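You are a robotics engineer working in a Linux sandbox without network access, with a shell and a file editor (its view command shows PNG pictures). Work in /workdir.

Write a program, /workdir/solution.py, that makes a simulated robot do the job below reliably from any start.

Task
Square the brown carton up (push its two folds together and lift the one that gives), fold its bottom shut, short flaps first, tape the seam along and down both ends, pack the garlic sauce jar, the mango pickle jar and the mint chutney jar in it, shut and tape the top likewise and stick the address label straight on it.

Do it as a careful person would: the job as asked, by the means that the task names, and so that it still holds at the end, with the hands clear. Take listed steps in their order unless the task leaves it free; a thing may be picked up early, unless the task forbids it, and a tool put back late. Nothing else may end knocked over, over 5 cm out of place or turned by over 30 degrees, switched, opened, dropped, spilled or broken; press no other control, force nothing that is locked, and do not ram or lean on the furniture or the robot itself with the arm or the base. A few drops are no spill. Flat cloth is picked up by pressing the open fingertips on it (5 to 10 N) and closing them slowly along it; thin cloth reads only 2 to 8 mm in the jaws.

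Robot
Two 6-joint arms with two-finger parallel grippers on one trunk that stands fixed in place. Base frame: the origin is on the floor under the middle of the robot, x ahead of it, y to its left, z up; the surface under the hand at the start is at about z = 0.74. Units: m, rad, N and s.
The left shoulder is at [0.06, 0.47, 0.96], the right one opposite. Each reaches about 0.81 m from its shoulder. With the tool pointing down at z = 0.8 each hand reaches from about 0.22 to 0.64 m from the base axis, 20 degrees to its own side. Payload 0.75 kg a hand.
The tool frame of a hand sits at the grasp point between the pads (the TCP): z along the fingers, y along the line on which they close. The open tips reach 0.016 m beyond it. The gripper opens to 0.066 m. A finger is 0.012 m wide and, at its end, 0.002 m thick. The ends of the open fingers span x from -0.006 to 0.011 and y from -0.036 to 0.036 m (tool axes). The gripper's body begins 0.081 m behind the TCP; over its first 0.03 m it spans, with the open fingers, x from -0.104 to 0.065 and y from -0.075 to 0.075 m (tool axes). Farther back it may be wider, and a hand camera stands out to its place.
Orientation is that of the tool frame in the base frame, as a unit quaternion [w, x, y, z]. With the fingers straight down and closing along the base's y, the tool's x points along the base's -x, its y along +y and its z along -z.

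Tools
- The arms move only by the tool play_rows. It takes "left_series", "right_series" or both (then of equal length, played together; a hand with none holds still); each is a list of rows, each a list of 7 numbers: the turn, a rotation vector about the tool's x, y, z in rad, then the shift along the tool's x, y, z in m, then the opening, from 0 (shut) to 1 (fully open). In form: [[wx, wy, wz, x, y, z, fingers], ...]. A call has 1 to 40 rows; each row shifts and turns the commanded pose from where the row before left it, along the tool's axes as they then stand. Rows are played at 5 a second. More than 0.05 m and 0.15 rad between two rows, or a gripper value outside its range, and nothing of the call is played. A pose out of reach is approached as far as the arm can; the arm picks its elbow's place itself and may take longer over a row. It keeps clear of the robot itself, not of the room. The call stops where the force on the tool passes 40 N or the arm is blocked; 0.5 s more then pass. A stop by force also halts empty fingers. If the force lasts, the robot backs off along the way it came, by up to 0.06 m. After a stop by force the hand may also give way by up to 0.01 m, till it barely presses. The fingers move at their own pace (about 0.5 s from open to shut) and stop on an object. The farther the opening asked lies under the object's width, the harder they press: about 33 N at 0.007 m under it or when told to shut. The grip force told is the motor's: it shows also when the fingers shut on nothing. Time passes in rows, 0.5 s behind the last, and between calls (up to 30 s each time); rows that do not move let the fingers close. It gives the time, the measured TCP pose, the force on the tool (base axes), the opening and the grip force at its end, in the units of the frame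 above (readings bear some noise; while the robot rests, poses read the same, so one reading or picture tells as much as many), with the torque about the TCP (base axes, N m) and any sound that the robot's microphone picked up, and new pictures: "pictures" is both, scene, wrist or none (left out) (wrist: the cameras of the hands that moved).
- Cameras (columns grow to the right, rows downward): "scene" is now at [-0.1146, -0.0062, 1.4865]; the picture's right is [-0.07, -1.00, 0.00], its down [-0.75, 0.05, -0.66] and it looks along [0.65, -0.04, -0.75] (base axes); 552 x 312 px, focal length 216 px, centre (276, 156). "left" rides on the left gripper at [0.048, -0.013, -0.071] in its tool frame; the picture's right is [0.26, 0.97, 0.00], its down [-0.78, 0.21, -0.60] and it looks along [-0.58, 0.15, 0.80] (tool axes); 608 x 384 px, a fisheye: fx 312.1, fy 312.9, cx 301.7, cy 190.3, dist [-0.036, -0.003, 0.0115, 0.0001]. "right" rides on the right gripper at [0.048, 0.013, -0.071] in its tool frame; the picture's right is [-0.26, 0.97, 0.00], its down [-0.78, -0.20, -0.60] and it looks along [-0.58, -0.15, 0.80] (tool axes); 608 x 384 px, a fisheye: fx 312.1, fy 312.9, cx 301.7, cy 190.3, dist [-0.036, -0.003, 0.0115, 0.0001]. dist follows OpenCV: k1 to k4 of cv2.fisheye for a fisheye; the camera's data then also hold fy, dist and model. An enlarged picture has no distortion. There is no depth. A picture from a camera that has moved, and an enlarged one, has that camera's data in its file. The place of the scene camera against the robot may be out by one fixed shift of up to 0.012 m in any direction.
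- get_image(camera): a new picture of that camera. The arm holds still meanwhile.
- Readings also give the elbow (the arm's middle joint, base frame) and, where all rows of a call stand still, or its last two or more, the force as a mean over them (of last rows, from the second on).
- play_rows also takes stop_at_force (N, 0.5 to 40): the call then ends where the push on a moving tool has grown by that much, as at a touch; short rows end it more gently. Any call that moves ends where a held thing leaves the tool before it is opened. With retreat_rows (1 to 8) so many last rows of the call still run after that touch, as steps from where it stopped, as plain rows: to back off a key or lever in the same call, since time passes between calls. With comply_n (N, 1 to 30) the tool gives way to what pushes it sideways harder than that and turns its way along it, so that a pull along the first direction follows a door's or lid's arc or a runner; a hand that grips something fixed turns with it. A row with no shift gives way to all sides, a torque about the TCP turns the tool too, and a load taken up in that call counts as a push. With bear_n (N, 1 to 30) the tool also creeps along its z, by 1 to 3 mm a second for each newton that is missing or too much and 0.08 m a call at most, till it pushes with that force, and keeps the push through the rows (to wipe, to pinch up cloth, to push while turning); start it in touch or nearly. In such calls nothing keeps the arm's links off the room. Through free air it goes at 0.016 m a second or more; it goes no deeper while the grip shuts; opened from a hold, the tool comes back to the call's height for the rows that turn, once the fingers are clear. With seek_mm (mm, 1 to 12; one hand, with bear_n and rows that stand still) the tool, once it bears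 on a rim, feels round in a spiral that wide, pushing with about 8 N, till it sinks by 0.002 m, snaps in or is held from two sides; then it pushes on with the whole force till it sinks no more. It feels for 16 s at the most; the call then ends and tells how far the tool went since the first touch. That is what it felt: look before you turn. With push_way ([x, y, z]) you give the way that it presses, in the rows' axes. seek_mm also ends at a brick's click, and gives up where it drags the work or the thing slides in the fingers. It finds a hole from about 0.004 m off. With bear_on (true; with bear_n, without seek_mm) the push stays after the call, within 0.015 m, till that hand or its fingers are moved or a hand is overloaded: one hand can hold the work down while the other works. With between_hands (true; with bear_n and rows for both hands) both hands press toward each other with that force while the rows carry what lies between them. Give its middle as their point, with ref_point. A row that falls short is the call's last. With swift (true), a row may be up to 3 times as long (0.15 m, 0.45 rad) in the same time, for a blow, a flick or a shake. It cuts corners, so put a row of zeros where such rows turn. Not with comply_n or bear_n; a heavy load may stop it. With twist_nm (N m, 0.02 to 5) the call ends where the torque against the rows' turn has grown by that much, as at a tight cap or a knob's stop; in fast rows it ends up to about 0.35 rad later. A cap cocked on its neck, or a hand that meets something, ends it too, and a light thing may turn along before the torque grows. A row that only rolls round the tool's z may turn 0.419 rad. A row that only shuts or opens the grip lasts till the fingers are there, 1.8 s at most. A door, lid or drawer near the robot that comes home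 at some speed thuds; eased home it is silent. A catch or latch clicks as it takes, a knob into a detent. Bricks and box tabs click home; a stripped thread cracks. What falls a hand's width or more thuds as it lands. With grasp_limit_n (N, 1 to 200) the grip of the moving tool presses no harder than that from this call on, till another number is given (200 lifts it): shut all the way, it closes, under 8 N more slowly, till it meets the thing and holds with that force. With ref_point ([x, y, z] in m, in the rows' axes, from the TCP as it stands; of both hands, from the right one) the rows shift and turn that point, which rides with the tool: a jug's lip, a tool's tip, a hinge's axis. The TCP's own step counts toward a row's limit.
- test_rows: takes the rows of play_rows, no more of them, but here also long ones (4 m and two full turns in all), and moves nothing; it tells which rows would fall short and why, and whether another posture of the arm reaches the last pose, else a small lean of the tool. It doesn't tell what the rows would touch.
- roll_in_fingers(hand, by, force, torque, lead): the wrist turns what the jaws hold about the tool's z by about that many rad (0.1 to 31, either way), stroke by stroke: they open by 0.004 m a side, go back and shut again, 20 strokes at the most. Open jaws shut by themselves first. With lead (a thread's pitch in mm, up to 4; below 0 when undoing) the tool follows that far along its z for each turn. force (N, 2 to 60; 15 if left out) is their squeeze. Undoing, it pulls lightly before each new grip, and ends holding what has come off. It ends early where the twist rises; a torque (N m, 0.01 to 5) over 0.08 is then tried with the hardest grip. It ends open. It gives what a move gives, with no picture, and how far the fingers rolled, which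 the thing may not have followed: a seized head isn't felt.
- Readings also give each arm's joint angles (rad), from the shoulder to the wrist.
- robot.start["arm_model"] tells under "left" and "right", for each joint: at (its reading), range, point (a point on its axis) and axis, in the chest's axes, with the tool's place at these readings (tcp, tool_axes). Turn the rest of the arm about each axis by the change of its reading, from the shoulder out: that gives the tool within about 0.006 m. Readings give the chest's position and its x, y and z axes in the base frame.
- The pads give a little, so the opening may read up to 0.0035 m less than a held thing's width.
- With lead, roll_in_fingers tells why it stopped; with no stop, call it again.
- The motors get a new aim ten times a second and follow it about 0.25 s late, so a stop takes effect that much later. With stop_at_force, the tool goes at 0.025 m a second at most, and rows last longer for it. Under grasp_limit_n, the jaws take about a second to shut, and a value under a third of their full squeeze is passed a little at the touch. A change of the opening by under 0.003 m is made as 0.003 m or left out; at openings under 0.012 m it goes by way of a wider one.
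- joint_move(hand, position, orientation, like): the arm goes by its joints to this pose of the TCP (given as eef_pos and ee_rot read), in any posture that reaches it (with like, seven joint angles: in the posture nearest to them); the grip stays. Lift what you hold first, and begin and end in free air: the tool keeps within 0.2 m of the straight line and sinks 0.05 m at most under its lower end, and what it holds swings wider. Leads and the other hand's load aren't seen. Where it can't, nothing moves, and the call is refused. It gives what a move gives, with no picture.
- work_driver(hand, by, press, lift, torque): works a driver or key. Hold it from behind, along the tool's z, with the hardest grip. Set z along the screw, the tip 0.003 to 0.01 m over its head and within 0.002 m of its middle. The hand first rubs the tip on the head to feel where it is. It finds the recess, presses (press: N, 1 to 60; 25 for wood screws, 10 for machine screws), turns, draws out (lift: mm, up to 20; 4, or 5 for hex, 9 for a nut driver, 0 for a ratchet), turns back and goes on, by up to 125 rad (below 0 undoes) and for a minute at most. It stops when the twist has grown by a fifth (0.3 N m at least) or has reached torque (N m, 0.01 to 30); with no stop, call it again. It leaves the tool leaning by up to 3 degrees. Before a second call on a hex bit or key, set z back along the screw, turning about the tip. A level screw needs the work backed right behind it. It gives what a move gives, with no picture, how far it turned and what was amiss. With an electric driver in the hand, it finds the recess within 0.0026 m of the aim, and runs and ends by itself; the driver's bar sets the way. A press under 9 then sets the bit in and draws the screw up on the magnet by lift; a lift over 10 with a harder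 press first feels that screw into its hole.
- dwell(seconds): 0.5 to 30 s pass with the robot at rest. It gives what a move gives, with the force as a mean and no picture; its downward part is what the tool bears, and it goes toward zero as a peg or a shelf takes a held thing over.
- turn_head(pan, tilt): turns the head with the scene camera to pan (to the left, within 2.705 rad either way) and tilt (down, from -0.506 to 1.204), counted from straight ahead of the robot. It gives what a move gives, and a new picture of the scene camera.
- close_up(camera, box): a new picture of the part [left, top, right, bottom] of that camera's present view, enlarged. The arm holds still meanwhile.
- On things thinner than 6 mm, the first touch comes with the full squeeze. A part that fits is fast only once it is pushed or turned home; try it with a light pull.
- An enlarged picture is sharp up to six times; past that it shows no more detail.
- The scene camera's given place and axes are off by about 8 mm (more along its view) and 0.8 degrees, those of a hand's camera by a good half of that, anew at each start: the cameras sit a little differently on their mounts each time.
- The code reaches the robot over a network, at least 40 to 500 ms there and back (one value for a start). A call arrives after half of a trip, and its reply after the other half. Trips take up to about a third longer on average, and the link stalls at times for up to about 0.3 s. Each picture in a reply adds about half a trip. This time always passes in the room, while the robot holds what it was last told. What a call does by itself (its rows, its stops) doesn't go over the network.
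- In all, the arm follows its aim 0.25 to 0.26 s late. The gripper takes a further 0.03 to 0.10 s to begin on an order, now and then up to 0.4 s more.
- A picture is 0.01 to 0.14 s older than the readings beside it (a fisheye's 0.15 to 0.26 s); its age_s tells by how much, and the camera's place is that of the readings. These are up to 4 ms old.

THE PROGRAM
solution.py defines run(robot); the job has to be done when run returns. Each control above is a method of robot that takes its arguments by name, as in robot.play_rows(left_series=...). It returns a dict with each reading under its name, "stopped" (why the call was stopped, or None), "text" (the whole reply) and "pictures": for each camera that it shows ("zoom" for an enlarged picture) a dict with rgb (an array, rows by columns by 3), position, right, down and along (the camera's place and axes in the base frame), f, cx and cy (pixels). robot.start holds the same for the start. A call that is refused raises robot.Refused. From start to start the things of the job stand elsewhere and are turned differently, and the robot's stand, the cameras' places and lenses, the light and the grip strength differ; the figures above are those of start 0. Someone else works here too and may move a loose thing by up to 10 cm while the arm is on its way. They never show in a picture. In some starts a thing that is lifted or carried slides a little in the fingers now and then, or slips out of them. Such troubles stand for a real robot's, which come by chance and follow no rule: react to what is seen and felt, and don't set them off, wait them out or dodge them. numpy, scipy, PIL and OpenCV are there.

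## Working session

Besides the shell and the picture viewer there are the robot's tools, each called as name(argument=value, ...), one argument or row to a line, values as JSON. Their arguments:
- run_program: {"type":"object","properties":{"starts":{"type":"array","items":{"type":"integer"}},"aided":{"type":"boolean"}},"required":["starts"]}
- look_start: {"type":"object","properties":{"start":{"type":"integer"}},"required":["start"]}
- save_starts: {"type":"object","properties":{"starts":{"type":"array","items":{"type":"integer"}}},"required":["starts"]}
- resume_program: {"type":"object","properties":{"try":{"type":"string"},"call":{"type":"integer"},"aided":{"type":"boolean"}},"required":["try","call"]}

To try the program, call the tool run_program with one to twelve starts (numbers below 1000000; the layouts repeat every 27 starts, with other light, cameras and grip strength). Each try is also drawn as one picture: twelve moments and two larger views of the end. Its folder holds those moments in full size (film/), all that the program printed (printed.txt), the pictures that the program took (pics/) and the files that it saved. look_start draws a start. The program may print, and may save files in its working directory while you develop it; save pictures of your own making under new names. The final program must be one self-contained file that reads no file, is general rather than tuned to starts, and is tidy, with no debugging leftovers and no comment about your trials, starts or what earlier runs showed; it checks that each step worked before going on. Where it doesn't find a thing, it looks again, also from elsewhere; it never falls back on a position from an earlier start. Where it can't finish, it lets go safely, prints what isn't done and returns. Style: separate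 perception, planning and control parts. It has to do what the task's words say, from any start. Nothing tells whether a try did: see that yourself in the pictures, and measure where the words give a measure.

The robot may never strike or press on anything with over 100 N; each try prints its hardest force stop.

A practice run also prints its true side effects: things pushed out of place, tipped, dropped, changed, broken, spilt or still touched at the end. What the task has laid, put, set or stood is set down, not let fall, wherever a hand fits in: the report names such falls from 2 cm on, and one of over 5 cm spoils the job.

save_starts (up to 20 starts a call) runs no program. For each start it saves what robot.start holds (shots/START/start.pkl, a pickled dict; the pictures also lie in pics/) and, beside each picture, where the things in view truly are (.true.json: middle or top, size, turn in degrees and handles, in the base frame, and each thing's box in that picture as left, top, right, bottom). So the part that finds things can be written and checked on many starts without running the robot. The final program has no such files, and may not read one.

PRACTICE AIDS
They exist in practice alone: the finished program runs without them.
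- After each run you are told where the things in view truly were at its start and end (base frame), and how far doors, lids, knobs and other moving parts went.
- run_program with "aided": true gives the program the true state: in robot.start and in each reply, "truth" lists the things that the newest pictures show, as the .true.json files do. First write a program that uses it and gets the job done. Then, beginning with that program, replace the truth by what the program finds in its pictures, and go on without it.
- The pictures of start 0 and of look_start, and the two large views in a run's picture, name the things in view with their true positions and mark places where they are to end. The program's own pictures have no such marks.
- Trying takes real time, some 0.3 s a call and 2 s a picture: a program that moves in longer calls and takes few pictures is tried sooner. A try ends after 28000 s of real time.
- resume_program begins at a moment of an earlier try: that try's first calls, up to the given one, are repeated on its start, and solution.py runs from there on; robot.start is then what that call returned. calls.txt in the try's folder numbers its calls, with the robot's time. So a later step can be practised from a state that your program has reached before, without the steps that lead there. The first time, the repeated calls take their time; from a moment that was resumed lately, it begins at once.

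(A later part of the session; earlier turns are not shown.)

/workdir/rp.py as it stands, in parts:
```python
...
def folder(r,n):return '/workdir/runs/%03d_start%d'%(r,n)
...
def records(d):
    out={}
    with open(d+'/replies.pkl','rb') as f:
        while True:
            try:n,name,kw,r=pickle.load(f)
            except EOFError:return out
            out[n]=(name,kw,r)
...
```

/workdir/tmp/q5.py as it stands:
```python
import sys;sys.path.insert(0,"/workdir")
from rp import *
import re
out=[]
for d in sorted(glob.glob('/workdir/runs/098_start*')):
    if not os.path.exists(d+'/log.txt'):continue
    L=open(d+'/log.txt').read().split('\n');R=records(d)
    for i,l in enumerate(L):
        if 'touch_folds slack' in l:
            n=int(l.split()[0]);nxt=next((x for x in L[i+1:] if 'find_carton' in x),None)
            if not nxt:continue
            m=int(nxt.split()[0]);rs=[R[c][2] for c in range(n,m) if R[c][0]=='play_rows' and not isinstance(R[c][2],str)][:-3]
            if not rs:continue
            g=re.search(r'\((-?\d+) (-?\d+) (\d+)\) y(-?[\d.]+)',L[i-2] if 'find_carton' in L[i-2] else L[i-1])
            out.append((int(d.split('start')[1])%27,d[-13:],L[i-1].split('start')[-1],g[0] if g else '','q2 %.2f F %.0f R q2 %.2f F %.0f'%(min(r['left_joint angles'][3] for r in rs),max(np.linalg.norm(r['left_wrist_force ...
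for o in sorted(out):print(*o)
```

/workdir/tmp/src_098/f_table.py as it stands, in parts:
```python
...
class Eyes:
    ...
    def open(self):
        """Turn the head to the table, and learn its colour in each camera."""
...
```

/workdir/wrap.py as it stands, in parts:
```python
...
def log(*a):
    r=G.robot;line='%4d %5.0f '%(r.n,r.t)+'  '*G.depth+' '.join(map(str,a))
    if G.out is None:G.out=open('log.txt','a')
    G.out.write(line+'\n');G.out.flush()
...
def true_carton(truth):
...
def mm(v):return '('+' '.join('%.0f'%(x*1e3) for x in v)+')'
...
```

```bash
cd /workdir; cat > tmp/q6.py <<'E'
import sys;sys.path.insert(0,"/workdir")
from rp import *
import re
for r,n,a,b in [(98,1136,94,108),(98,1156,95,109),(98,1109,114,128)]+[(98,int(x),0,0) for x in sys.argv[1:]]:
    d=folder(r,n);R=records(d)
    if not a:
        l=[l for l in open(d+'/log.txt') if 'touch_folds' in l][0];a=int(l.split()[0])-2;b=a+16
    print('==',n)
    for c in range(a,b+1):
        name,kw,rp_=R[c]
        if isinstance(rp_,str) or 'left_eef_pos' not in rp_:continue
        t=true_carton(rp_.get('truth',[])) if rp_.get('truth') else None
        print(c,name[:5],len(kw.get('left_series',[])),len(kw.get('right_series',[])),'L',mm(np.array(rp_['left_eef_pos'])),np.round(rp_['left_wrist_force']).astype(int),'q',np.round(rp_['left_joint angles'],2)[[0,1,3]],'R',mm(np.array(rp_['right_eef_pos'])),np.round(rp_['right_wrist_force']).astype(int),'sq %.0f'%t[1] if t else '','STOP' if rp_['stopped'] else '')
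E
python3 tmp/q6.py 1106 1146; python3 tmp/q5.py
```

```text
== 1136
94 play_ 0 1 L (405 -14 758) [ 4 -6 -6] q [0.92 0.98 1.02] R (484 -362 777) [ 1  1 -2] sq 2 
95 play_ 5 0 L (415 -38 756) [-18  27   4] q [0.94 1.1  0.78] R (484 -364 778) [ 1 -2 -2] sq 2 
96 play_ 1 0 L (415 -38 756) [ 18 -23  -1] q [0.94 1.1  0.77] R (485 -365 778) [ 0 -2 -3] sq 2 
97 play_ 0 1 L (416 -37 757) [  9 -12  -2] q [0.94 1.1  0.77] R (485 -364 778) [15 -4 -7] sq 2 
98 play_ 0 2 L (418 -36 756) [3 0 0] q [0.93 1.1  0.77] R (485 -362 780) [16 -6 -8] sq 2 
99 play_ 0 2 L (420 -34 756) [ 4 -1  0] q [0.93 1.1  0.77] R (484 -360 784) [ 17 -10  -7] sq 2 
100 play_ 0 2 L (422 -32 757) [ 5 -1  1] q [0.92 1.1  0.77] R (485 -357 787) [ 18 -13  -7] sq 6 
101 play_ 0 2 L (422 -31 757) [6 1 0] q [0.92 1.1  0.77] R (485 -356 792) [ 17 -17  -5] sq 8 
102 play_ 0 2 L (422 -30 756) [3 2 3] q [0.92 1.1  0.77] R (486 -353 797) [ 17 -21  -4] sq 10 
103 play_ 0 2 L (422 -30 757) [4 2 4] q [0.92 1.1  0.77] R (486 -351 805) [ 12 -24  -5] sq 13 
104 play_ 0 2 L (422 -29 757) [4 3 3] q [0.92 1.1  0.77] R (485 -348 815) [  4 -26  -3] sq 18 
105 play_ 0 3 L (423 -29 756) [3 4 2] q [0.92 1.1  0.78] R (486 -341 831) [  1 -25  -1] sq 25 
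106 play_ 5 5 L (420 -25 761) [-15  22   2] q [0.91 1.06 0.84] R (480 -331 855) [ 0 -2  2] sq 30 STOP
107 joint 0 0 L (420 -22 756) [ 7 -9  7] q [0.91 1.06 0.85] R (480 -331 854) [ 1 -2  2] sq 24 
108 joint 0 0 L (420 -22 756) [ 7 -9  9] q [0.91 1.06 0.85] R (480 -333 852) [-2 -2  3] sq 23 
== 1156
95 play_ 0 1 L (453 28 758) [ 6 -8 -5] q [0.81 0.99 1.  ] R (517 -323 772) [-6 -1 -2] sq 2 
96 play_ 5 0 L (461 1 757) [-17  21   5] q [0.83 1.1  0.77] R (518 -324 772) [-4 -2 -2] sq 2 
97 play_ 1 0 L (461 1 757) [ 0  0 -3] q [0.83 1.11 0.76] R (518 -324 772) [-5 -1 -1] sq 2 
98 play_ 0 1 L (462 2 757) [-1  1 -1] q [0.83 1.11 0.76] R (518 -323 770) [16 -1 -6] sq 2 
99 play_ 0 2 L (465 5 757) [ 0  2 -1] q [0.83 1.11 0.76] R (518 -320 772) [18 -3 -8] sq 2 
100 play_ 0 2 L (466 7 757) [ 2  4 -1] q [0.82 1.11 0.76] R (517 -318 775) [14 -6 -8] sq 2 
101 play_ 0 2 L (469 10 757) [2 5 1] q [0.82 1.11 0.76] R (518 -315 778) [10 -9 -8] sq 2 
102 play_ 0 2 L (470 11 757) [4 3 2] q [0.82 1.1  0.76] R (518 -313 782) [  8 -14  -7] sq 5 
103 play_ 0 2 L (470 12 757) [3 5 2] q [0.82 1.1  0.76] R (520 -311 787) [  3 -17  -8] sq 9 
104 play_ 0 2 L (470 13 757) [3 6 2] q [0.82 1.1  0.76] R (523 -308 798) [  2 -20  -7] sq 13 
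105 play_ 0 2 L (470 13 757) [2 5 2] q [0.81 1.1  0.76] R (524 -304 809) [  2 -21  -3] sq 18 
106 play_ 0 3 L (470 13 757) [2 7 3] q [0.81 1.1  0.76] R (524 -299 824) [  2 -20  -1] sq 25 
107 play_ 5 5 L (461 14 759) [-16  19   2] q [0.81 1.05 0.87] R (517 -292 852) [ 3 -1  2] sq 27 STOP
108 joint 0 0 L (461 16 757) [ 5 -4  8] q [0.81 1.06 0.87] R (517 -292 852) [ 4 -1  3] sq 23 
109 joint 0 0 L (461 16 757) [ 2 -2  9] q [0.81 1.06 0.87] R (517 -294 850) [0 0 4] sq 21 
== 1109
114 play_ 0 1 L (406 -13 757) [ 14 -18  -6] q [0.92 0.98 1.02] R (483 -365 777) [ 3  0 -2] sq 2 
115 play_ 5 0 L (414 -38 757) [-18  29   7] q [0.94 1.09 0.79] R (483 -365 777) [ 2  0 -2] sq 2 
116 play_ 1 0 L (414 -38 757) [ 10 -13  -2] q [0.94 1.1  0.79] R (483 -365 777) [ 3  1 -2] sq 2 
117 play_ 0 2 L (416 -36 757) [ 2 -1 -2] q [0.94 1.1  0.79] R (483 -363 776) [12 -4 -4] sq 2 
118 play_ 0 2 L (417 -34 756) [-2  5 -2] q [0.93 1.1  0.79] R (483 -361 778) [11 -5 -9] sq 2 
119 play_ 0 2 L (419 -32 756) [0 4 1] q [0.93 1.1  0.79] R (483 -359 783) [16 -8 -8] sq 2 
120 play_ 0 2 L (422 -30 756) [4 1 2] q [0.92 1.1  0.79] R (483 -356 786) [ 17 -12  -8] sq 6 
121 play_ 0 2 L (422 -30 756) [4 2 1] q [0.92 1.09 0.79] R (483 -354 790) [ 18 -16  -5] sq 8 
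122 play_ 0 2 L (422 -28 757) [4 3 3] q [0.92 1.09 0.79] R (484 -352 795) [ 14 -20  -7] sq 9 
123 play_ 0 2 L (422 -28 756) [4 4 4] q [0.92 1.09 0.79] R (484 -349 804) [ 14 -23  -6] sq 13 
124 play_ 0 2 L (422 -27 756) [2 4 3] q [0.92 1.09 0.79] R (483 -346 814) [  2 -26  -4] sq 18 
125 play_ 0 3 L (422 -27 756) [2 5 3] q [0.92 1.09 0.79] R (484 -340 831) [  1 -23  -1] sq 25 
126 play_ 5 5 L (418 -24 761) [-18  26   2] q [0.92 1.05 0.87] R (479 -331 856) [ 5 -1  3] sq 29 STOP
127 joint 0 0 L (418 -22 757) [-8 12  6] q [0.92 1.05 0.87] R (479 -332 856) [ 5 -2  4] sq 24 
128 joint 0 0 L (418 -22 757) [-9 12  5] q [0.92 1.05 0.87] R (479 -333 854) [ 0 -1  5] sq 22 
== 1106
131 play_ 0 1 L (343 -10 759) [  8 -12  -5] q [1.01 0.85 1.28] R (433 -356 776) [ 1  0 -3] sq 2 
132 play_ 5 0 L (354 -36 759) [-11  20   7] q [1.02 0.95 1.08] R (434 -357 776) [ 1 -1 -4] sq 2 
133 play_ 1 0 L (354 -36 759) [ 11 -16  -1] q [1.02 0.95 1.07] R (434 -358 776) [ 0 -2 -2] sq 2 
134 play_ 0 1 L (354 -36 759) [ 7 -9 -1] q [1.02 0.95 1.08] R (435 -357 777) [-12  -7   3] sq 2 
135 play_ 0 2 L (354 -34 759) [ 7 -8  0] q [1.02 0.95 1.08] R (435 -355 780) [16 -9 -8] sq 2 
136 play_ 0 2 L (355 -33 759) [ 5 -7  1] q [1.02 0.95 1.08] R (435 -354 783) [ 11 -11 -10] sq 5 
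137 play_ 0 2 L (357 -31 759) [ 7 -5  4] q [1.02 0.95 1.08] R (436 -351 786) [ 18 -16  -5] sq 6 
138 play_ 0 2 L (357 -31 759) [ 6 -3  4] q [1.02 0.95 1.08] R (436 -349 792) [ 18 -22  -4] sq 8 
139 play_ 0 2 L (356 -30 759) [5 0 5] q [1.02 0.95 1.08] R (437 -348 795) [ 12 -27  -6] sq 10 
140 play_ 0 2 L (356 -30 759) [3 0 4] q [1.02 0.95 1.08] R (438 -346 803) [ 15 -30  -4] sq 13 
141 play_ 0 2 L (357 -29 759) [3 1 6] q [1.02 0.95 1.08] R (437 -342 814) [  3 -32  -4] sq 18 
142 play_ 0 3 L (357 -28 759) [5 1 4] q [1.02 0.94 1.08] R (438 -336 829) [  1 -31   0] sq 25 
143 play_ 0 3 L (357 -28 759) [3 2 4] q [1.02 0.94 1.08] R (436 -328 845) [  1 -26   4] sq 32 
144 play_ 5 5 L (354 -29 777) [ 12 -15  -7] q [1.01 0.86 1.19] R (426 -320 861) [-1 -5 -8] sq 45 
145 play_ 5 5 L (365 -73 842) [-1  3 -8] q [1.01 0.8  1.14] R (432 -345 891) [-13  -2   0] sq 72 
146 play_ 5 5 L (374 -120 868) [-11  19   1] q [1.02 0.84 1.03] R (432 -354 913) [-14   0   1] sq 96 
147 play_ 5 5 L (384 -164 884) [-11  18   4] q [1.03 0.92 0.93] R (427 -337 928) [ 2 -2  3] sq 127 
== 1146
120 play_ 0 1 L (452 44 756) [ 9 -9 -6] q [0.8  0.96 1.06] R (489 -313 777) [-7 -1 -2] sq 2 
121 play_ 5 0 L (458 18 754) [-18  22   5] q [0.83 1.06 0.86] R (490 -314 777) [-1  0 -1] sq 2 
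122 play_ 1 0 L (458 17 754) [ 1  0 -2] q [0.83 1.06 0.86] R (490 -314 777) [ 0 -1 -1] sq 2 
123 play_ 0 1 L (459 19 754) [-1  3 -3] q [0.82 1.06 0.86] R (493 -312 778) [-14  -6   3] sq 2 
124 play_ 0 2 L (460 21 754) [-5  9 -1] q [0.82 1.06 0.85] R (493 -310 780) [-2 -5 -9] sq 2 
125 play_ 0 2 L (463 23 754) [-5  8 -1] q [0.82 1.06 0.85] R (495 -307 785) [ 7 -7 -7] sq 2 
126 play_ 0 2 L (466 27 754) [-1 10  0] q [0.81 1.06 0.85] R (495 -303 786) [  0 -11  -7] sq 2 
127 play_ 0 2 L (468 30 754) [-2 11  0] q [0.8  1.06 0.85] R (496 -299 790) [  0 -13  -8] sq 7 
128 play_ 0 2 L (469 30 754) [-2 12  2] q [0.8  1.06 0.85] R (498 -297 795) [  0 -17  -8] sq 9 
129 play_ 0 2 L (470 32 754) [ 0 12  3] q [0.8  1.06 0.85] R (499 -293 802) [ -2 -20  -6] sq 12 
130 play_ 0 2 L (471 33 754) [-1 12  2] q [0.8  1.06 0.85] R (499 -289 813) [ -1 -22  -4] sq 17 
131 play_ 0 3 L (471 34 754) [ 0 12  2] q [0.8  1.06 0.85] R (500 -284 828) [ -2 -20  -3] sq 24 
132 play_ 0 3 L (471 34 754) [ 0 12  2] q [0.8  1.06 0.85] R (499 -277 842) [ -1 -16  -3] sq 30 
133 play_ 5 5 L (462 24 773) [ 22 -19  -8] q [0.8  0.99 0.95] R (493 -276 864) [10  0 -6] sq 43 
134 play_ 5 5 L (464 -11 835) [-1  4 -8] q [0.79 0.9  0.95] R (491 -296 890) [10  0 -1] sq 67 
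135 play_ 5 5 L (462 -53 858) [-16  21   2] q [0.81 0.91 0.92] R (490 -294 916) [ 3  0 -7] sq 94 
136 play_ 5 5 L (462 -90 873) [-16  20   3] q [0.81 0.94 0.91] R (487 -266 926) [ 2 -2  4] sq 125 
1 098_start1108  l::0.37 r::0.93 (485 -141 746) y-79.6 q2 0.88 F 25 R q2 1.31 F 20 sq86 
2 098_start1109  l::0.29 r::0.38  q2 0.79 F 31 R q2 1.74 F 28 sq2 STOP
2 098_start1109  l::0.29 r::0.40 (472 -198 746) y-78.2 q2 0.80 F 5 R q2 1.75 F 22 sq2 
2 098_start1109  l::0.31 r::0.27 (471 -202 746) y-77.6 q2 0.76 F 18 R q2 1.74 F 20 sq60 
2 098_start1109  l::0.31 r::0.28 (472 -202 746) y-77.7 q2 0.76 F 32 R q2 1.74 F 25 sq2 
2 098_start1109  l::0.31 r::0.29 (472 -202 746) y-77.9 q2 0.78 F 30 R q2 1.74 F 24 sq2 
2 098_start1109  l::0.31 r::0.31 (472 -203 746) y-78.7 q2 0.78 F 33 R q2 1.75 F 18 sq2 
2 098_start1136  l::0.28 r::0.37 (474 -199 746) y-78.1 q2 0.77 F 29 R q2 1.72 F 27 sq58 STOP
4 098_start1138  l::0.22 r::0.18 (444 -158 746) y-78.4 q2 0.81 F 26 R q2 1.44 F 22 sq89 
5 098_start1112  l::0.33 r::0.93 (459 -160 746) y-87.5 q2 0.96 F 25 R q2 1.75 F 28 sq84 
12 098_start1146  l::0.44 r::1.00 (471 -153 746) y-85.1 q2 0.85 F 30 R q2 1.54 F 22 sq85 
14 098_start1121  l::0.34 r::0.36  q2 0.68 F 19 R q2 1.40 F 26 sq2 
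14 098_start1121  l::0.44 r::0.59 (462 -159 746) y-77.6 q2 1.01 F 26 R q2 1.53 F 24 sq87 
18 098_start1125  l::0.11 r::0.32 (440 -211 746) y-81.4 q2 0.68 F 32 R q2 1.72 F 28 sq87 
21 098_start1128  l::0.25 r::0.54  q2 0.81 F 24 R q2 1.15 F 30 sq83 
22 098_start1156  l::0.25 r::0.17 (453 -170 746) y-77.1 q2 0.90 F 26 R q2 1.49 F 19 sq2 
22 098_start1156  l::0.28 r::0.18 (454 -171 746) y-77.0 q2 0.89 F 25 R q2 1.46 F 21 sq2 
22 098_start1156  l::0.28 r::0.23 (455 -170 746) y-76.8 q2 0.90 F 28 R q2 1.46 F 20 sq2 
22 098_start1156  l::0.31 r::0.07 (459 -170 746) y-79.2 q2 0.76 F 25 R q2 1.46 F 22 sq2 STOP
22 098_start1156  l::0.31 r::0.10 (456 -172 746) y-77.8 q2 0.85 F 27 R q2 1.48 F 21 sq2 
22 098_start1156  l::0.31 r::0.11 (454 -172 746) y-77.6 q2 0.83 F 24 R q2 1.49 F 20 sq2 
22 098_start1156  l::0.31 r::0.11 (456 -173 746) y-77.7 q2 0.83 F 28 R q2 1.48 F 19 sq2 
22 098_start1156  l::0.31 r::0.13 (456 -174 746) y-77.4 q2 0.85 F 27 R q2 1.45 F 22 sq2 
22 098_start1156  l::0.31 r::0.15 (455 -172 746) y-77.1 q2 0.87 F 28 R q2 1.47 F 19 sq52 
22 098_start1156  l::0.31 r::0.16 (456 -173 746) y-77.3 q2 0.81 F 7 R q2 1.47 F 22 sq2 
22 098_start1156  l::0.31 r::0.18 (456 -173 746) y-77.2 q2 0.82 F 24 R q2 1.47 F 20 sq2 
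22 098_start1156  l::0.31 r::0.18 (457 -171 746) y-77.7 q2 0.81 F 25 R q2 1.47 F 20 sq2 
22 098_start1156  l::0.31 r::0.25 (458 -173 746) y-77.0 q2 0.83 F 23 R q2 1.45 F 22 sq2 
22 098_start1156  l::0.31 r::0.29  q2 0.82 F 5 R q2 1.44 F 20 sq2 
22 098_start1156  l::0.31 r::0.30  q2 0.75 F 27 R q2 1.43 F 21 sq2 
22 098_start1156  l::0.31 r::0.32 (457 -171 746) y-76.4 q2 0.88 F 27 R q2 1.45 F 22 sq2 
23 098_start1130  l::0.31 r::0.66 (484 -112 746) y-81.9 q2 0.95 F 27 R q2 1.16 F 23 sq87 
26 098_start1106  l::0.22 r::0.50 (424 -195 746) y-76.6 q2 0.93 F 22 R q2 1.81 F 34 sq85 
```

```bash
cd /workdir; sed -n 1,40p runs/098_start1136/log.txt | cut -c1-200; sed -n 20,34p runs/098_start1156/log.txt | cut -c1-200; grep -n "STRETCHED" src/*.py; grep -n "def ease" -A8 src/*.py; grep -n "class Station" -A50 src/d_plan.py; grep -n "^SQUARING" -B3 -A10 src/d_plan.py
```

```text
   2     2 == looking the table over
  16     6 find_carton (510 -177 746) y-84.2 sq2 lies up[0, 0, 0, 0] lo[0, 0, 0, 0] | TRUE (505 -187 747) y-83.7 z[0.99 0.11 0.03] sq2  
  79   144 find_carton (499 -191 746) y-84.7 sq2 lies up[0, 0, 0, 0] lo[0, 0, 0, 0] | TRUE (505 -187 747) y-83.7 z[0.99 0.11 0.03] sq2  
  79   144 look_round zero L[ 0.2 -0.2  0.1  0.7  0.7  1.5] R[ 0.1 -0.3  0.4 -1.3  1.8 -1.5] looks 16 [11s]
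  79   144 == squaring the carton up
  79   144 > bring SQUARING
  79   144   place [(470 -200 746) y-77.0 sq2 lies up[0, 0, 0, 0] lo[0, 0, 0, 0] 0.3146] [5s]
  79   144   > carry (470 -200 746) y-77.0 sq2 lies up[0, 0, 0, 0] lo[0, 0, 0, 0]
  79   144     > start l:(-0.085,26,-1):0.73 r:(0.0,8,-1):1.00
  87   167     find_carton (474 -199 746) y-78.1 sq2 lies up[0, 0, 0, 0] lo[0, 0, 0, 0] | TRUE (481 -196 747) y-77.9 z[0.98 0.21 0.  ] sq2  
  87   167 > start l::0.28 r::0.37
  96   180 touch_folds slack (-3 0 -3) right z 8.6 miss -0.2 
 105   189 lift_fold (26, 0.046) below 0.0010 
 106   191 STOPPED stopped in row 5 (left hand): the force on the tool passed its limit at 40 N (the readings are from after the stop); the commanded pose is now the measured one
 108   193 PRINT Trouble in squaring the carton up: stopped in row 5 (left hand): the force on the tool passed its limit at 40 N (the readings are from after the stop)
 108   193 > recover
 108   193   > withdraw left right
 114   201   find_jar garlic sauce jar None (416 119 749) moved 0.2 | TRUE (422 124 782) y80.0 tilt0 
 115   201   find_jar mango pickle jar None (430 197 749) moved 0.1 | TRUE (435 202 782) y80.0 tilt0 
 116   201   find_jar mint chutney jar None (444 275 749) moved 0.0 | TRUE (449 281 782) y80.0 tilt0 
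 117   201   find_gun None (517 -511 769) y10.4 moved 0.1 | TRUE (524 -509 769) y11.0 tilt0 
 120   201   find_carton (434 -191 803) y-167.0 sq58 lies up[0, 0, 0, 0] lo[0, 0, 0, 0] | TRUE (485 -190 753) y-78.5 z[0.98 0.2  0.03] sq7  
 120   201 PRINT Trouble in squaring the carton up: the hands find no way round the carton
 120   201 > recover
 121   201   find_jar garlic sauce jar None (416 119 749) moved 0.1 | TRUE (422 124 782) y80.0 tilt0 
 122   201   find_jar mango pickle jar None (430 197 749) moved 0.1 | TRUE (435 202 782) y80.0 tilt0 
 123   201   find_jar mint chutney jar None (444 275 749) moved 0.0 | TRUE (449 281 782) y80.0 tilt0 
 124   201   find_gun None (517 -511 769) y10.4 moved 0.1 | TRUE (524 -509 769) y11.0 tilt0 
 127   201   find_carton (434 -191 803) y-167.1 sq58 lies up[0, 0, 0, 0] lo[0, 0, 0, 0] | TRUE (485 -190 753) y-78.5 z[0.98 0.2  0.03] sq7  
 127   201 PRINT Trouble in squaring the carton up: the hands find no way round the carton
 127   201 > recover
 128   201   find_jar garlic sauce jar None (416 119 749) moved 0.1 | TRUE (422 124 782) y80.0 tilt0 
 129   201   find_jar mango pickle jar None (430 197 749) moved 0.2 | TRUE (435 202 782) y80.0 tilt0 
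 131   201   find_jar mint chutney jar None (444 275 749) moved 0.0 | TRUE (449 281 782) y80.0 tilt0 
 132   201   find_gun None (517 -511 769) y10.4 moved 0.1 | TRUE (524 -509 769) y11.0 tilt0 
 135   201   find_carton (434 -191 803) y-167.0 sq58 lies up[0, 0, 0, 0] lo[0, 0, 0, 0] | TRUE (485 -190 753) y-78.5 z[0.98 0.2  0.03] sq7  
 135   201 PRINT Trouble in squaring the carton up: the hands find no way round the carton
 135   201 > recover
 136   201   find_jar garlic sauce jar None (416 119 749) moved 0.1 | TRUE (422 124 782) y80.0 tilt0 
 137   201   find_jar mango pickle jar None (430 197 749) moved 0.3 | TRUE (435 202 782) y80.0 tilt0 
 118   245   find_jar mint chutney jar None (393 233 749) moved 0.0 | TRUE (394 235 782) y76.0 tilt0 
 119   245   find_gun None (429 -453 769) y3.4 moved 0.0 | TRUE (430 -454 769) y3.0 tilt0 
 123   245   find_carton (458 -173 746) y-76.7 sq2 lies up[0, 0, 0, 0] lo[0, 0, 0, 0] | TRUE (456 -169 752) y-76.8 z[0.97 0.23 0.03] sq7  
 123   245 > bring SQUARING
 123   245 > start l::0.31 r::0.29
 133   269 touch_folds slack (-7 -0 -2) right z 9.6 miss 0.9 
 139   277 lift_fold None below 0.0020 
 139   277 > withdraw left right
 148   288 find_carton (462 -194 746) y-76.9 sq2 lies up[0, 0, 0, 0] lo[0, 0, 0, 0] | TRUE (460 -193 752) y-76.7 z[0.97 0.23 0.03] sq6  
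 148   288 > bring SQUARING
 148   288   place [(455 -170 746) y-77.0 sq2 lies up[0, 0, 0, 0] lo[0, 0, 0, 0] 0.2281] [6s]
 148   288   > carry (455 -170 746) y-77.0 sq2 lies up[0, 0, 0, 0] lo[0, 0, 0, 0]
 148   288     > start l:(-0.085,16,-1):0.79 r:(0.0,8,-1):1.00
 156   315     find_carton (456 -173 746) y-77.3 sq2 lies up[0, 0, 0, 0] lo[0, 0, 0, 0] | TRUE (455 -171 749) y-76.9 z[0.97 0.23 0.03] sq4  
 156   315 > start l::0.31 r::0.16
src/c_space.py:8:STRETCHED = 0.55  # The elbow's angle below which the joints' friction reads like a hard push.
src/c_space.py:84:    return min((q - JOINT_LOW).min(), (JOINT_HIGH - q).min(), (q[2] - STRETCHED) * 0.7, abs(q[4]) * 0.7)
src/c_space.py:135:        q = np.clip(q, np.maximum(JOINT_LOW + 0.1, [-9, -9, STRETCHED + 0.25, -9, -9, -9]), JOINT_HIGH - 0.1)
src/d_plan.py:303:            way.merit = min(way.merit, (min(q[2] for q in way.path[1:-1]) - STRETCHED) ** 2 * 3)
src/c_space.py:82:def ease(q):
src/c_space.py-83-    """How far a posture is from the arm's limits, in rad: joint ends, full stretch and a straight wrist."""
src/c_space.py-84-    return min((q - JOINT_LOW).min(), (JOINT_HIGH - q).min(), (q[2] - STRETCHED) * 0.7, abs(q[4]) * 0.7)
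src/c_space.py-85-
src/c_space.py-86-
src/c_space.py-87-def joint_path(hand, q, poses, margin=0.09, jump=1.2):
src/c_space.py-88-    """The unbroken joint path that leads on from q through a list of poses, or None."""
src/c_space.py-89-    path = [q]
src/c_space.py-90-    for T in poses:
696:class Station:
697-    """Where a kind of work on the carton goes well (x, y, yaw), the plans that it takes, and how far the carton may jut over the table's edge."""
698-
699-    def __init__(self, wish, plans, enough, overhang, upright=True):
700-        self.wish, self.plans, self.enough, self.overhang, self.upright = wish, plans, enough, overhang, upright
701-
702-    def merit(self, carton, blocks, edge=0.0):
703-        """How well the work can be done on the carton where it is."""
704-        if carton.stands() != self.upright or carton.corners()[..., 0].min() < edge - self.overhang - 0.012:
705-            return -1.0
706-        carton = carton.but(square=90.0) if self.upright else carton
707-        return merit_of(*(functools.partial(plan, carton, blocks) for plan in self.plans))
708-
709-    def place(self, carton, blocks, edge):
710-        """The state to bring the carton to, and its merit."""
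711-        roll = 0 if carton.stands() else -90 if carton.flat() else 180
712-
713-        def merit(goal):
714-            work = self.merit(goal.upright(), blocks)
715-            return work if work <= 0 else min(work, 2 * merit_of(lambda: plan_move(carton, goal, blocks)))
716-
717-        return best_place(places_round(carton, self.wish, roll, blocks, edge, self.overhang), merit, self.enough)
718-
719-
720-def plan_raising(carton, blocks):
721-    """A way for standing the carton up after it has been squared where it lies."""
722-    tube = carton.but(square=86.0, K=shifted(carton.K, 0.015 * carton.K[:3, 0])).rested()
723-    return plan_pinch(tube.path_to(tube.placed(FOLDING.wish, FOLDING.wish[2], 180), -90), (4 + NEAR,), (0.0,), blocks[:1])[:1]
724-
725-
726-def plan_laying(carton, blocks):
727-    """Ways for laying the carton on its side, wherever there will be room for it."""
728-    return plan_roll(carton.path_to(carton.placed(LYING, LYING[2], -90), -90), blocks[:1])
729-
730-
731-LYING = (0.43, -0.14, -60)
732-SQUARING = Station((0.455, -0.11, -77), (plan_squaring, plan_raising), 0.3, 0.0, upright=False)
733-FOLDING = Station((0.375, -0.06, -92), (plan_shorts, plan_hooks, plan_longs), 0.24, -0.005)
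734-TAPING = Station((0.397, -0.133, -43.5), [lambda carton, blocks, plan=plan, droop=droop: plan(carton, drooped(GUN_GRIP, droop), blocks)
735-                                          for plan, droop in ((plan_stroke, 14), (plan_stroke, 0), (plan_taping, 7))], 0.45, 0.055)
736-TURNING = Station((0.41, -0.125, -47), (plan_laying,), 0.33, 0.055)
737-PACKING = Station((0.41, -0.18, -75), (plan_packing,), 0.5, 0.01)
738-
739-
740-def plan_turning(carton, blocks, edge):
741-    """The state to lay the carton on its side in, so that it can then be stood on its other end."""
742-    def merit(goal):
743-        path, upright = carton.path_to(goal, -90), goal.placed(PACKING.wish, PACKING.wish[2], 180)
744-        room = path_merit(path, blocks)
745-        return room if room <= 0 else min(room, merit_of(lambda: plan_roll(path, blocks), lambda: plan_move(goal, upright, blocks[:1])))
746-
729-
730-
731-LYING = (0.43, -0.14, -60)
732:SQUARING = Station((0.455, -0.11, -77), (plan_squaring, plan_raising), 0.3, 0.0, upright=False)
733-FOLDING = Station((0.375, -0.06, -92), (plan_shorts, plan_hooks, plan_longs), 0.24, -0.005)
734-TAPING = Station((0.397, -0.133, -43.5), [lambda carton, blocks, plan=plan, droop=droop: plan(carton, drooped(GUN_GRIP, droop), blocks)
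735-                                          for plan, droop in ((plan_stroke, 14), (plan_stroke, 0), (plan_taping, 7))], 0.45, 0.055)
736-TURNING = Station((0.41, -0.125, -47), (plan_laying,), 0.33, 0.055)
737-PACKING = Station((0.41, -0.18, -75), (plan_packing,), 0.5, 0.01)
738-
739-
740-def plan_turning(carton, blocks, edge):
741-    """The state to lay the carton on its side in, so that it can then be stood on its other end."""
742-    def merit(goal):
```

```bash
cd /workdir; cat > tmp/q7.py <<'E'
import sys;sys.path.insert(0,"/workdir")
from rp import *
for r,n,a,b in [(98,1156,130,141),(98,1156,163,174),(98,1109,156,165),(98,1109,188,198)]:
    d=folder(r,n);R=records(d)
    print('==',n)
    for c in range(a,b+1):
        name,kw,rp_=R[c]
        if isinstance(rp_,str) or 'left_eef_pos' not in rp_:continue
        t=true_carton(rp_.get('truth',[])) if rp_.get('truth') else None
        print(c,name[:5],len(kw.get('left_series',[])),len(kw.get('right_series',[])),'L',mm(np.array(rp_['left_eef_pos'])),np.round(rp_['left_wrist_force']).astype(int),'R',mm(np.array(rp_['right_eef_pos'])),np.round(rp_['right_wrist_force']).astype(int),'sq %.1f %s X%s'%(t[1],mm(t[0][:3,3]),t[0][:3,0].round(3)) if t else '','STOP' if rp_['stopped'] else '')
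E
python3 tmp/q7.py; grep -n "def fit_carton" -A32 src/e_see.py; grep -n "def search_carton" -A30 src/e_see.py; grep -n "def flat\|def slides\|def rested\|def lying_flat\|^FLAT\|FLAT *=\|HINGE_LONG *[,=].*=" -A3 src/*.py | head -60; sed -n 5,34p runs/097_start1109/log.txt | cut -c1-170
```

```text
== 1156
130 play_ 0 3 L (444 26 758) [ 2 -1 -5] R (523 -322 772) [-8 -2  4] sq 6.8 (457 -170 752) X[ 0.222 -0.975 -0.012] 
131 play_ 0 1 L (444 25 758) [ 3 -2 -5] R (524 -323 772) [-8 -1 -3] sq 6.8 (457 -170 752) X[ 0.222 -0.975 -0.012] 
132 play_ 5 0 L (452 -2 757) [-15  19   5] R (524 -323 772) [-6  0 -2] sq 8.1 (460 -184 754) X[ 0.177 -0.984 -0.009] 
133 play_ 1 0 L (452 -3 757) [-3  2 -2] R (524 -323 773) [-6 -1 -3] sq 8.1 (460 -185 754) X[ 0.176 -0.984 -0.009] 
134 play_ 0 2 L (452 -2 757) [-2  3 -2] R (526 -318 775) [-8 -3  0] sq 8.6 (460 -184 755) X[ 0.186 -0.982 -0.008] 
135 play_ 0 2 L (453 -1 757) [ 3 -1 -2] R (527 -315 778) [19 -1 -6] sq 10.3 (458 -184 757) X[ 0.207 -0.978 -0.009] 
136 play_ 0 2 L (454 -0 757) [ 2 -1 -1] R (527 -314 780) [16 -3 -8] sq 11.2 (457 -183 758) X[ 0.208 -0.978 -0.009] 
137 play_ 0 2 L (454 1 757) [ 2 -1  1] R (527 -312 784) [16 -8 -5] sq 12.9 (457 -181 760) X[ 0.208 -0.978 -0.009] 
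138 play_ 0 2 L (455 2 757) [-2  5  1] R (525 -303 788) [15 -7 -6] sq 17.6 (457 -178 765) X[ 0.207 -0.978 -0.01 ] 
139 play_ 0 2 L (456 3 757) [-1  5  1] R (526 -300 794) [16 -8 -5] sq 20.6 (457 -176 769) X[ 0.206 -0.978 -0.009] 
140 play_ 1 1 L (455 4 757) [-2  3 -3] R (527 -301 795) [-8 -2 -1] sq 18.4 (458 -176 769) X[ 0.209 -0.978  0.007] 
141 play_ 1 0 L (456 4 757) [-3  3 -2] R (527 -301 796) [-7 -1 -2] sq 17.7 (455 -178 769) X[ 0.235 -0.972  0.015] 
== 1156
163 play_ 0 1 L (444 25 758) [ 8 -6 -7] R (519 -323 771) [-4 -1 -2] sq 4.2 (455 -172 749) X[ 0.221 -0.975 -0.011] 
164 play_ 5 0 L (452 -2 757) [-16  18   4] R (520 -323 771) [ 4  0 -1] sq 6.0 (458 -184 751) X[ 0.188 -0.982 -0.011] 
165 play_ 1 0 L (452 -2 758) [-3  3 -2] R (520 -323 771) [ 5  0 -1] sq 6.0 (458 -185 751) X[ 0.182 -0.983 -0.011] 
166 play_ 0 2 L (453 -1 758) [-2  4 -2] R (520 -320 771) [10 -2 -3] sq 6.2 (456 -184 752) X[ 0.196 -0.981 -0.009] 
167 play_ 0 2 L (453 -1 758) [-1  2 -1] R (520 -319 775) [17 -3 -6] sq 7.8 (456 -183 754) X[ 0.199 -0.98  -0.008] 
168 play_ 0 2 L (454 0 758) [-1  4  0] R (520 -317 778) [18 -5 -6] sq 8.9 (456 -182 755) X[ 0.194 -0.981 -0.009] 
169 play_ 0 2 L (455 2 758) [0 3 0] R (520 -315 781) [ 12 -10  -6] sq 10.1 (456 -180 756) X[ 0.193 -0.981 -0.011] 
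170 play_ 0 2 L (455 4 758) [1 4 2] R (522 -312 787) [ 18 -12  -4] sq 12.8 (458 -178 760) X[ 0.195 -0.981 -0.008] 
171 play_ 0 2 L (456 5 758) [1 6 4] R (522 -309 793) [ 16 -15  -3] sq 15.5 (458 -176 763) X[ 0.198 -0.98  -0.009] 
172 play_ 0 2 L (457 6 757) [1 4 2] R (520 -297 802) [  4 -13  -3] sq 23.3 (458 -171 772) X[ 0.193 -0.981 -0.007] 
173 play_ 0 2 L (457 7 757) [2 5 2] R (519 -289 812) [  1 -12  -3] sq 29.3 (458 -168 778) X[ 0.195 -0.981 -0.01 ] 
174 play_ 1 1 L (458 8 758) [-4  5 -1] R (520 -292 812) [-6 -3 -2] sq 23.4 (459 -169 778) X[ 0.194 -0.981  0.027] 
== 1109
156 play_ 0 1 L (404 -12 758) [  7 -10  -6] R (482 -363 776) [ 2  0 -2] sq 4.3 (477 -195 749) X[ 0.204 -0.979 -0.011] 
157 play_ 5 0 L (412 -38 757) [-18  27   6] R (482 -363 776) [ 2  1 -3] sq 6.2 (480 -207 752) X[ 0.227 -0.974 -0.009] 
158 play_ 1 0 L (412 -38 757) [-3  3 -2] R (482 -363 776) [ 1  0 -3] sq 6.2 (480 -207 752) X[ 0.227 -0.974 -0.009] 
159 play_ 0 2 L (413 -37 757) [-1  3 -2] R (481 -360 776) [16 -3 -8] sq 6.5 (482 -206 752) X[ 0.218 -0.976 -0.009] 
160 play_ 0 2 L (414 -36 757) [ 0  3 -2] R (482 -358 780) [ 8 -4 -8] sq 8.0 (483 -204 754) X[ 0.21  -0.978 -0.01 ] 
161 play_ 0 2 L (416 -34 757) [ 0  3 -2] R (482 -355 783) [12 -8 -7] sq 9.1 (483 -203 755) X[ 0.207 -0.978 -0.01 ] 
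162 play_ 0 2 L (417 -32 756) [2 1 1] R (482 -353 786) [ 17 -11  -6] sq 10.9 (484 -201 757) X[ 0.208 -0.978 -0.011] 
163 play_ 0 2 L (417 -32 756) [3 0 0] R (483 -350 792) [ 16 -15  -4] sq 13.2 (484 -199 760) X[ 0.211 -0.977 -0.009] 
164 play_ 0 2 L (418 -31 756) [3 1 2] R (480 -340 796) [ 14 -13  -6] sq 19.6 (484 -197 767) X[ 0.212 -0.977 -0.009] 
165 play_ 1 1 L (418 -31 757) [ 1 -2 -2] R (481 -340 796) [ 0  0 -3] sq 19.0 (484 -197 767) X[ 0.21  -0.978 -0.006] 
== 1109
188 play_ 0 1 L (403 -16 757) [ 14 -18  -6] R (483 -369 775) [-4  1 -3] sq 4.1 (478 -199 749) X[ 0.213 -0.977 -0.01 ] 
189 play_ 5 0 L (412 -41 756) [-17  27   5] R (484 -370 776) [-3  1 -3] sq 5.9 (480 -210 751) X[ 0.233 -0.972 -0.011] 
190 play_ 1 0 L (412 -42 756) [ 19 -26  -2] R (484 -370 776) [-2  1 -2] sq 5.9 (480 -211 751) X[ 0.233 -0.973 -0.011] 
191 play_ 0 2 L (412 -42 756) [ 17 -23  -3] R (483 -365 775) [15 -1 -8] sq 6.0 (480 -211 751) X[ 0.232 -0.973 -0.011] 
192 play_ 0 2 L (414 -40 756) [ 15 -20  -2] R (483 -363 779) [16 -3 -7] sq 7.5 (483 -209 753) X[ 0.219 -0.976 -0.01 ] 
193 play_ 0 2 L (416 -38 756) [ 13 -14  -1] R (483 -360 782) [16 -6 -6] sq 9.0 (483 -207 755) X[ 0.218 -0.976 -0.013] 
194 play_ 0 2 L (418 -37 756) [ 13 -14   0] R (484 -357 786) [ 17 -11  -5] sq 10.5 (484 -205 757) X[ 0.217 -0.976 -0.008] 
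195 play_ 0 2 L (418 -36 756) [ 12 -12   1] R (484 -356 790) [ 14 -14  -5] sq 12.1 (484 -204 759) X[ 0.221 -0.975 -0.01 ] 
196 play_ 0 2 L (418 -36 756) [ 11 -10   3] R (485 -354 796) [ 16 -19  -2] sq 15.0 (484 -203 762) X[ 0.22  -0.975 -0.01 ] 
197 play_ 0 2 L (418 -34 757) [ 9 -7  2] R (482 -340 804) [ 13 -14  -3] sq 23.3 (485 -199 772) X[ 0.22  -0.975 -0.007] 
198 play_ 1 1 L (418 -34 757) [ 6 -8 -2] R (482 -341 804) [-3 -1 -4] sq 22.1 (485 -199 772) X[ 0.22  -0.976  0.001] 
389:def fit_carton(view, carton, off=0.02):
390-    """The carton whose outline matches the view, from one that is this far off; also the share of the outline that is found."""
391-    def state(x):
392-        flaps = {} if len(x) == 4 else dict(lower=carton.lower + 2 * x[4:8] * (min(carton.lower) < 45),
393-                                            upper=carton.upper + 4 * x[8:] * (not carton.taped()))
394-        return carton.but(K=slid(carton.K, x[:3] * [0.02, 0.02, 0.2]), square=carton.square + 8 * x[3] * (carton.square != FLAT), **flaps).rested()
395-
396-    sight = Sight(view, Boxes(carton.panels()[1]), view.brown)
397-    fit = Fit([sight], lambda x: (state(x).panels()[0], view.T), 12 if carton.stands() else 4, narrowing(view, carton.middle(), off))
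398-    return state(fit.x).but(lower=carton.lower), fit.share
399-
400-
401-def find_flaps(view, carton):
402-    """The carton with its upper flaps where the corrugation shows on their ends. Where none shows, an end is turned away or hidden."""
403-    grain = np.sqrt(np.maximum(cv2.cornerMinEigenVal(np.log(np.exp(view.light) + 12), 5), 0))
404-    ridges = np.tanh(cv2.morphologyEx(grain, cv2.MORPH_TOPHAT, np.ones((13, 13), np.uint8)) / 0.12)
405-    end = np.linspace([-0.9, 0, 1], [0.9, 0, 1], 30)
406-
407-    def support(side, angle):
408-        poses, halves = carton.folded(side, angle).panels()
409-        points = apply(poses[8 + side], end * halves[8 + side])
410-        rays, others = points - view.T[:3, 3], np.arange(12) != 8 + side
411-        lengths, pixels = np.linalg.norm(rays, axis=1), view.project(points)
412-        rays /= lengths[:, None]
413-        seen = view.inside(pixels) & (first_hit(view.T[:3, 3], rays, poses[others], halves[others]) > lengths)
414-        facing = -rays @ poses[8 + side, :3, 2]
415-        score = (view.sample(ridges, pixels) * (facing > 0.05) - 0.35 * np.clip(facing / 0.3, 0.4 * (facing > 0.05), 1)) * seen
416-        return score.mean() - 0.002 * abs(angle - expected[side])
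417-
418-    expected = carton.upper
419-    for side in (NEAR, FAR, LEFT, RIGHT) * 2:
420-        carton = carton.folded(side, max(np.arange(-8, 91, 2.0), key=lambda angle: support(side, angle)))
421-    return carton
383:def search_carton(view, carton, within, turns):
384-    """Where a carton of this shape fills the brown of a view best, and how well."""
385-    K, score = search(view, view.like(BROWN, 0.22), carton.but(K=np.eye(4)).corners(), carton.K, turns, within)
386-    return carton.but(K=K), score
387-
388-
389-def fit_carton(view, carton, off=0.02):
390-    """The carton whose outline matches the view, from one that is this far off; also the share of the outline that is found."""
391-    def state(x):
392-        flaps = {} if len(x) == 4 else dict(lower=carton.lower + 2 * x[4:8] * (min(carton.lower) < 45),
393-                                            upper=carton.upper + 4 * x[8:] * (not carton.taped()))
394-        return carton.but(K=slid(carton.K, x[:3] * [0.02, 0.02, 0.2]), square=carton.square + 8 * x[3] * (carton.square != FLAT), **flaps).rested()
395-
396-    sight = Sight(view, Boxes(carton.panels()[1]), view.brown)
397-    fit = Fit([sight], lambda x: (state(x).panels()[0], view.T), 12 if carton.stands() else 4, narrowing(view, carton.middle(), off))
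398-    return state(fit.x).but(lower=carton.lower), fit.share
399-
400-
401-def find_flaps(view, carton):
402-    """The carton with its upper flaps where the corrugation shows on their ends. Where none shows, an end is turned away or hidden."""
403-    grain = np.sqrt(np.maximum(cv2.cornerMinEigenVal(np.log(np.exp(view.light) + 12), 5), 0))
404-    ridges = np.tanh(cv2.morphologyEx(grain, cv2.MORPH_TOPHAT, np.ones((13, 13), np.uint8)) / 0.12)
405-    end = np.linspace([-0.9, 0, 1], [0.9, 0, 1], 30)
406-
407-    def support(side, angle):
408-        poses, halves = carton.folded(side, angle).panels()
409-        points = apply(poses[8 + side], end * halves[8 + side])
410-        rays, others = points - view.T[:3, 3], np.arange(12) != 8 + side
411-        lengths, pixels = np.linalg.norm(rays, axis=1), view.project(points)
412-        rays /= lengths[:, None]
413-        seen = view.inside(pixels) & (first_hit(view.T[:3, 3], rays, poses[others], halves[others]) > lengths)
src/d_plan.py:7:HINGE_LONG, HINGE_SHORT, CARD = 0.21, 0.14, 0.0037
src/d_plan.py-8-HALF = np.array([HINGE_LONG / 2 + CARD, HINGE_SHORT / 2 + CARD, 0.0505])
src/d_plan.py:9:FLAP, SLOT, FLAT = 0.0705, 0.003, 2.0
src/d_plan.py-10-FAR, RIGHT, NEAR, LEFT = range(4)
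src/d_plan.py-11-OUTWARD = (Y, X, -Y, -X)
src/d_plan.py-12-SKIN = np.array([p for p in itertools.product(*(np.linspace(-1, 1, n) for n in (13, 7, 9))) if np.abs(p).max() == 1])
--
src/d_plan.py:67:    def rested(self):
src/d_plan.py-68-        """The carton raised or lowered till it rests on the table."""
src/d_plan.py-69-        return self.but(K=shifted(self.K, (TABLE - self.corners()[..., 2].min()) * Z))
src/d_plan.py-70-
--
src/d_plan.py:81:    def flat(self):
src/d_plan.py-82-        return self.square < 12
src/d_plan.py-83-
src/d_plan.py-84-    def taped(self):
--
src/d_plan.py:87:    def slides(self):
src/d_plan.py-88-        """Whether it has no flap that stands up to be taken by, so that it has to be slid."""
src/d_plan.py-89-        return self.flat() or (self.stands() and min(self.upper) > 70)
src/d_plan.py-90-
--
src/d_plan.py:117:def lying_flat(middle, yaw, square=FLAT):
src/d_plan.py-118-    """The carton as it lies on a long wall, with this angle between its walls."""
src/d_plan.py-119-    return Carton(np.eye(4), square=square).placed(middle, yaw, -90)
src/d_plan.py-120-
  81   163 == squaring the carton up
  81   163 > bring SQUARING
  81   163   place [(470 -155 746) y-91.0 sq2 lies up[0, 0, 0, 0] lo[0, 0, 0, 0] 0.3102] [4s]
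  81   163   > carry (470 -155 746) y-91.0 sq2 lies up[0, 0, 0, 0] lo[0, 0, 0, 0]
  81   163     > start l:(-0.085,16,-1):0.58 r:(0.0,8,-1):1.00
  89   189     find_carton (473 -159 746) y-90.6 sq2 lies up[0, 0, 0, 0] lo[0, 0, 0, 0] | TRUE (479 -156 747) y-89.8 z[1.   0.   0.03] sq2  
  89   189 > start l::0.16 r::1.00
  98   204 touch_folds slack (-4 0 -2) right z 8.2 miss 0.3 
 108   216 lift_fold (32, 0.04) below 0.0010 
 109   218 STOPPED stopped in row 3 (left hand): the force on the tool passed its limit at 40 N (the readings are from after the stop); the commanded pose is now the meas
 111   220 PRINT Trouble in squaring the carton up: stopped in row 3 (left hand): the force on the tool passed its limit at 40 N (the readings are from after the stop)
 111   220 > recover
 111   220   > withdraw left right
 118   230   find_jar garlic sauce jar None (415 120 749) moved 0.1 | TRUE (422 124 782) y80.0 tilt0 
 119   230   find_jar mango pickle jar None (429 198 749) moved 0.1 | TRUE (435 202 782) y80.0 tilt0 
 121   230   find_jar mint chutney jar None (443 277 749) moved 0.1 | TRUE (449 281 782) y80.0 tilt0 
 122   230   find_gun None (518 -511 769) y10.6 moved 0.0 | TRUE (524 -509 769) y11.0 tilt0 
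 125   230   find_carton (480 -147 746) y-89.7 sq2 lies up[0, 0, 0, 0] lo[0, 0, 0, 0] | TRUE (486 -144 752) y-89.1 z[1.   0.02 0.02] sq6  
 125   230 > bring SQUARING
 125   230   place [(470 -155 746) y-91.0 sq2 lies up[0, 0, 0, 0] lo[0, 0, 0, 0] 0.3102] [3s]
 125   230   > carry (470 -155 746) y-91.0 sq2 lies up[0, 0, 0, 0] lo[0, 0, 0, 0]
 125   230     > start l:(-0.085,8,-1):0.92 r:(0.0,8,-1):1.00
 133   254     find_carton (472 -154 746) y-91.3 sq2 lies up[0, 0, 0, 0] lo[0, 0, 0, 0] | TRUE (477 -150 749) y-90.8 z[ 1.   -0.01  0.03] sq4  
 133   254 > start l::0.24 r::1.00
 142   270 touch_folds slack (-6 -0 -4) right z 7.3 miss 0.0 
 150   279 lift_fold (20, 0.048) below 0.0010 
 154   287 STOPPED stopped in row 5 (left hand): the force on the tool passed its limit at 40 N (the readings are from after the stop); the commanded pose is now the meas
 156   289 PRINT Trouble in squaring the carton up: stopped in row 5 (left hand): the force on the tool passed its limit at 40 N (the readings are from after the stop)
 156   289 > recover
 156   289   > withdraw left right
```

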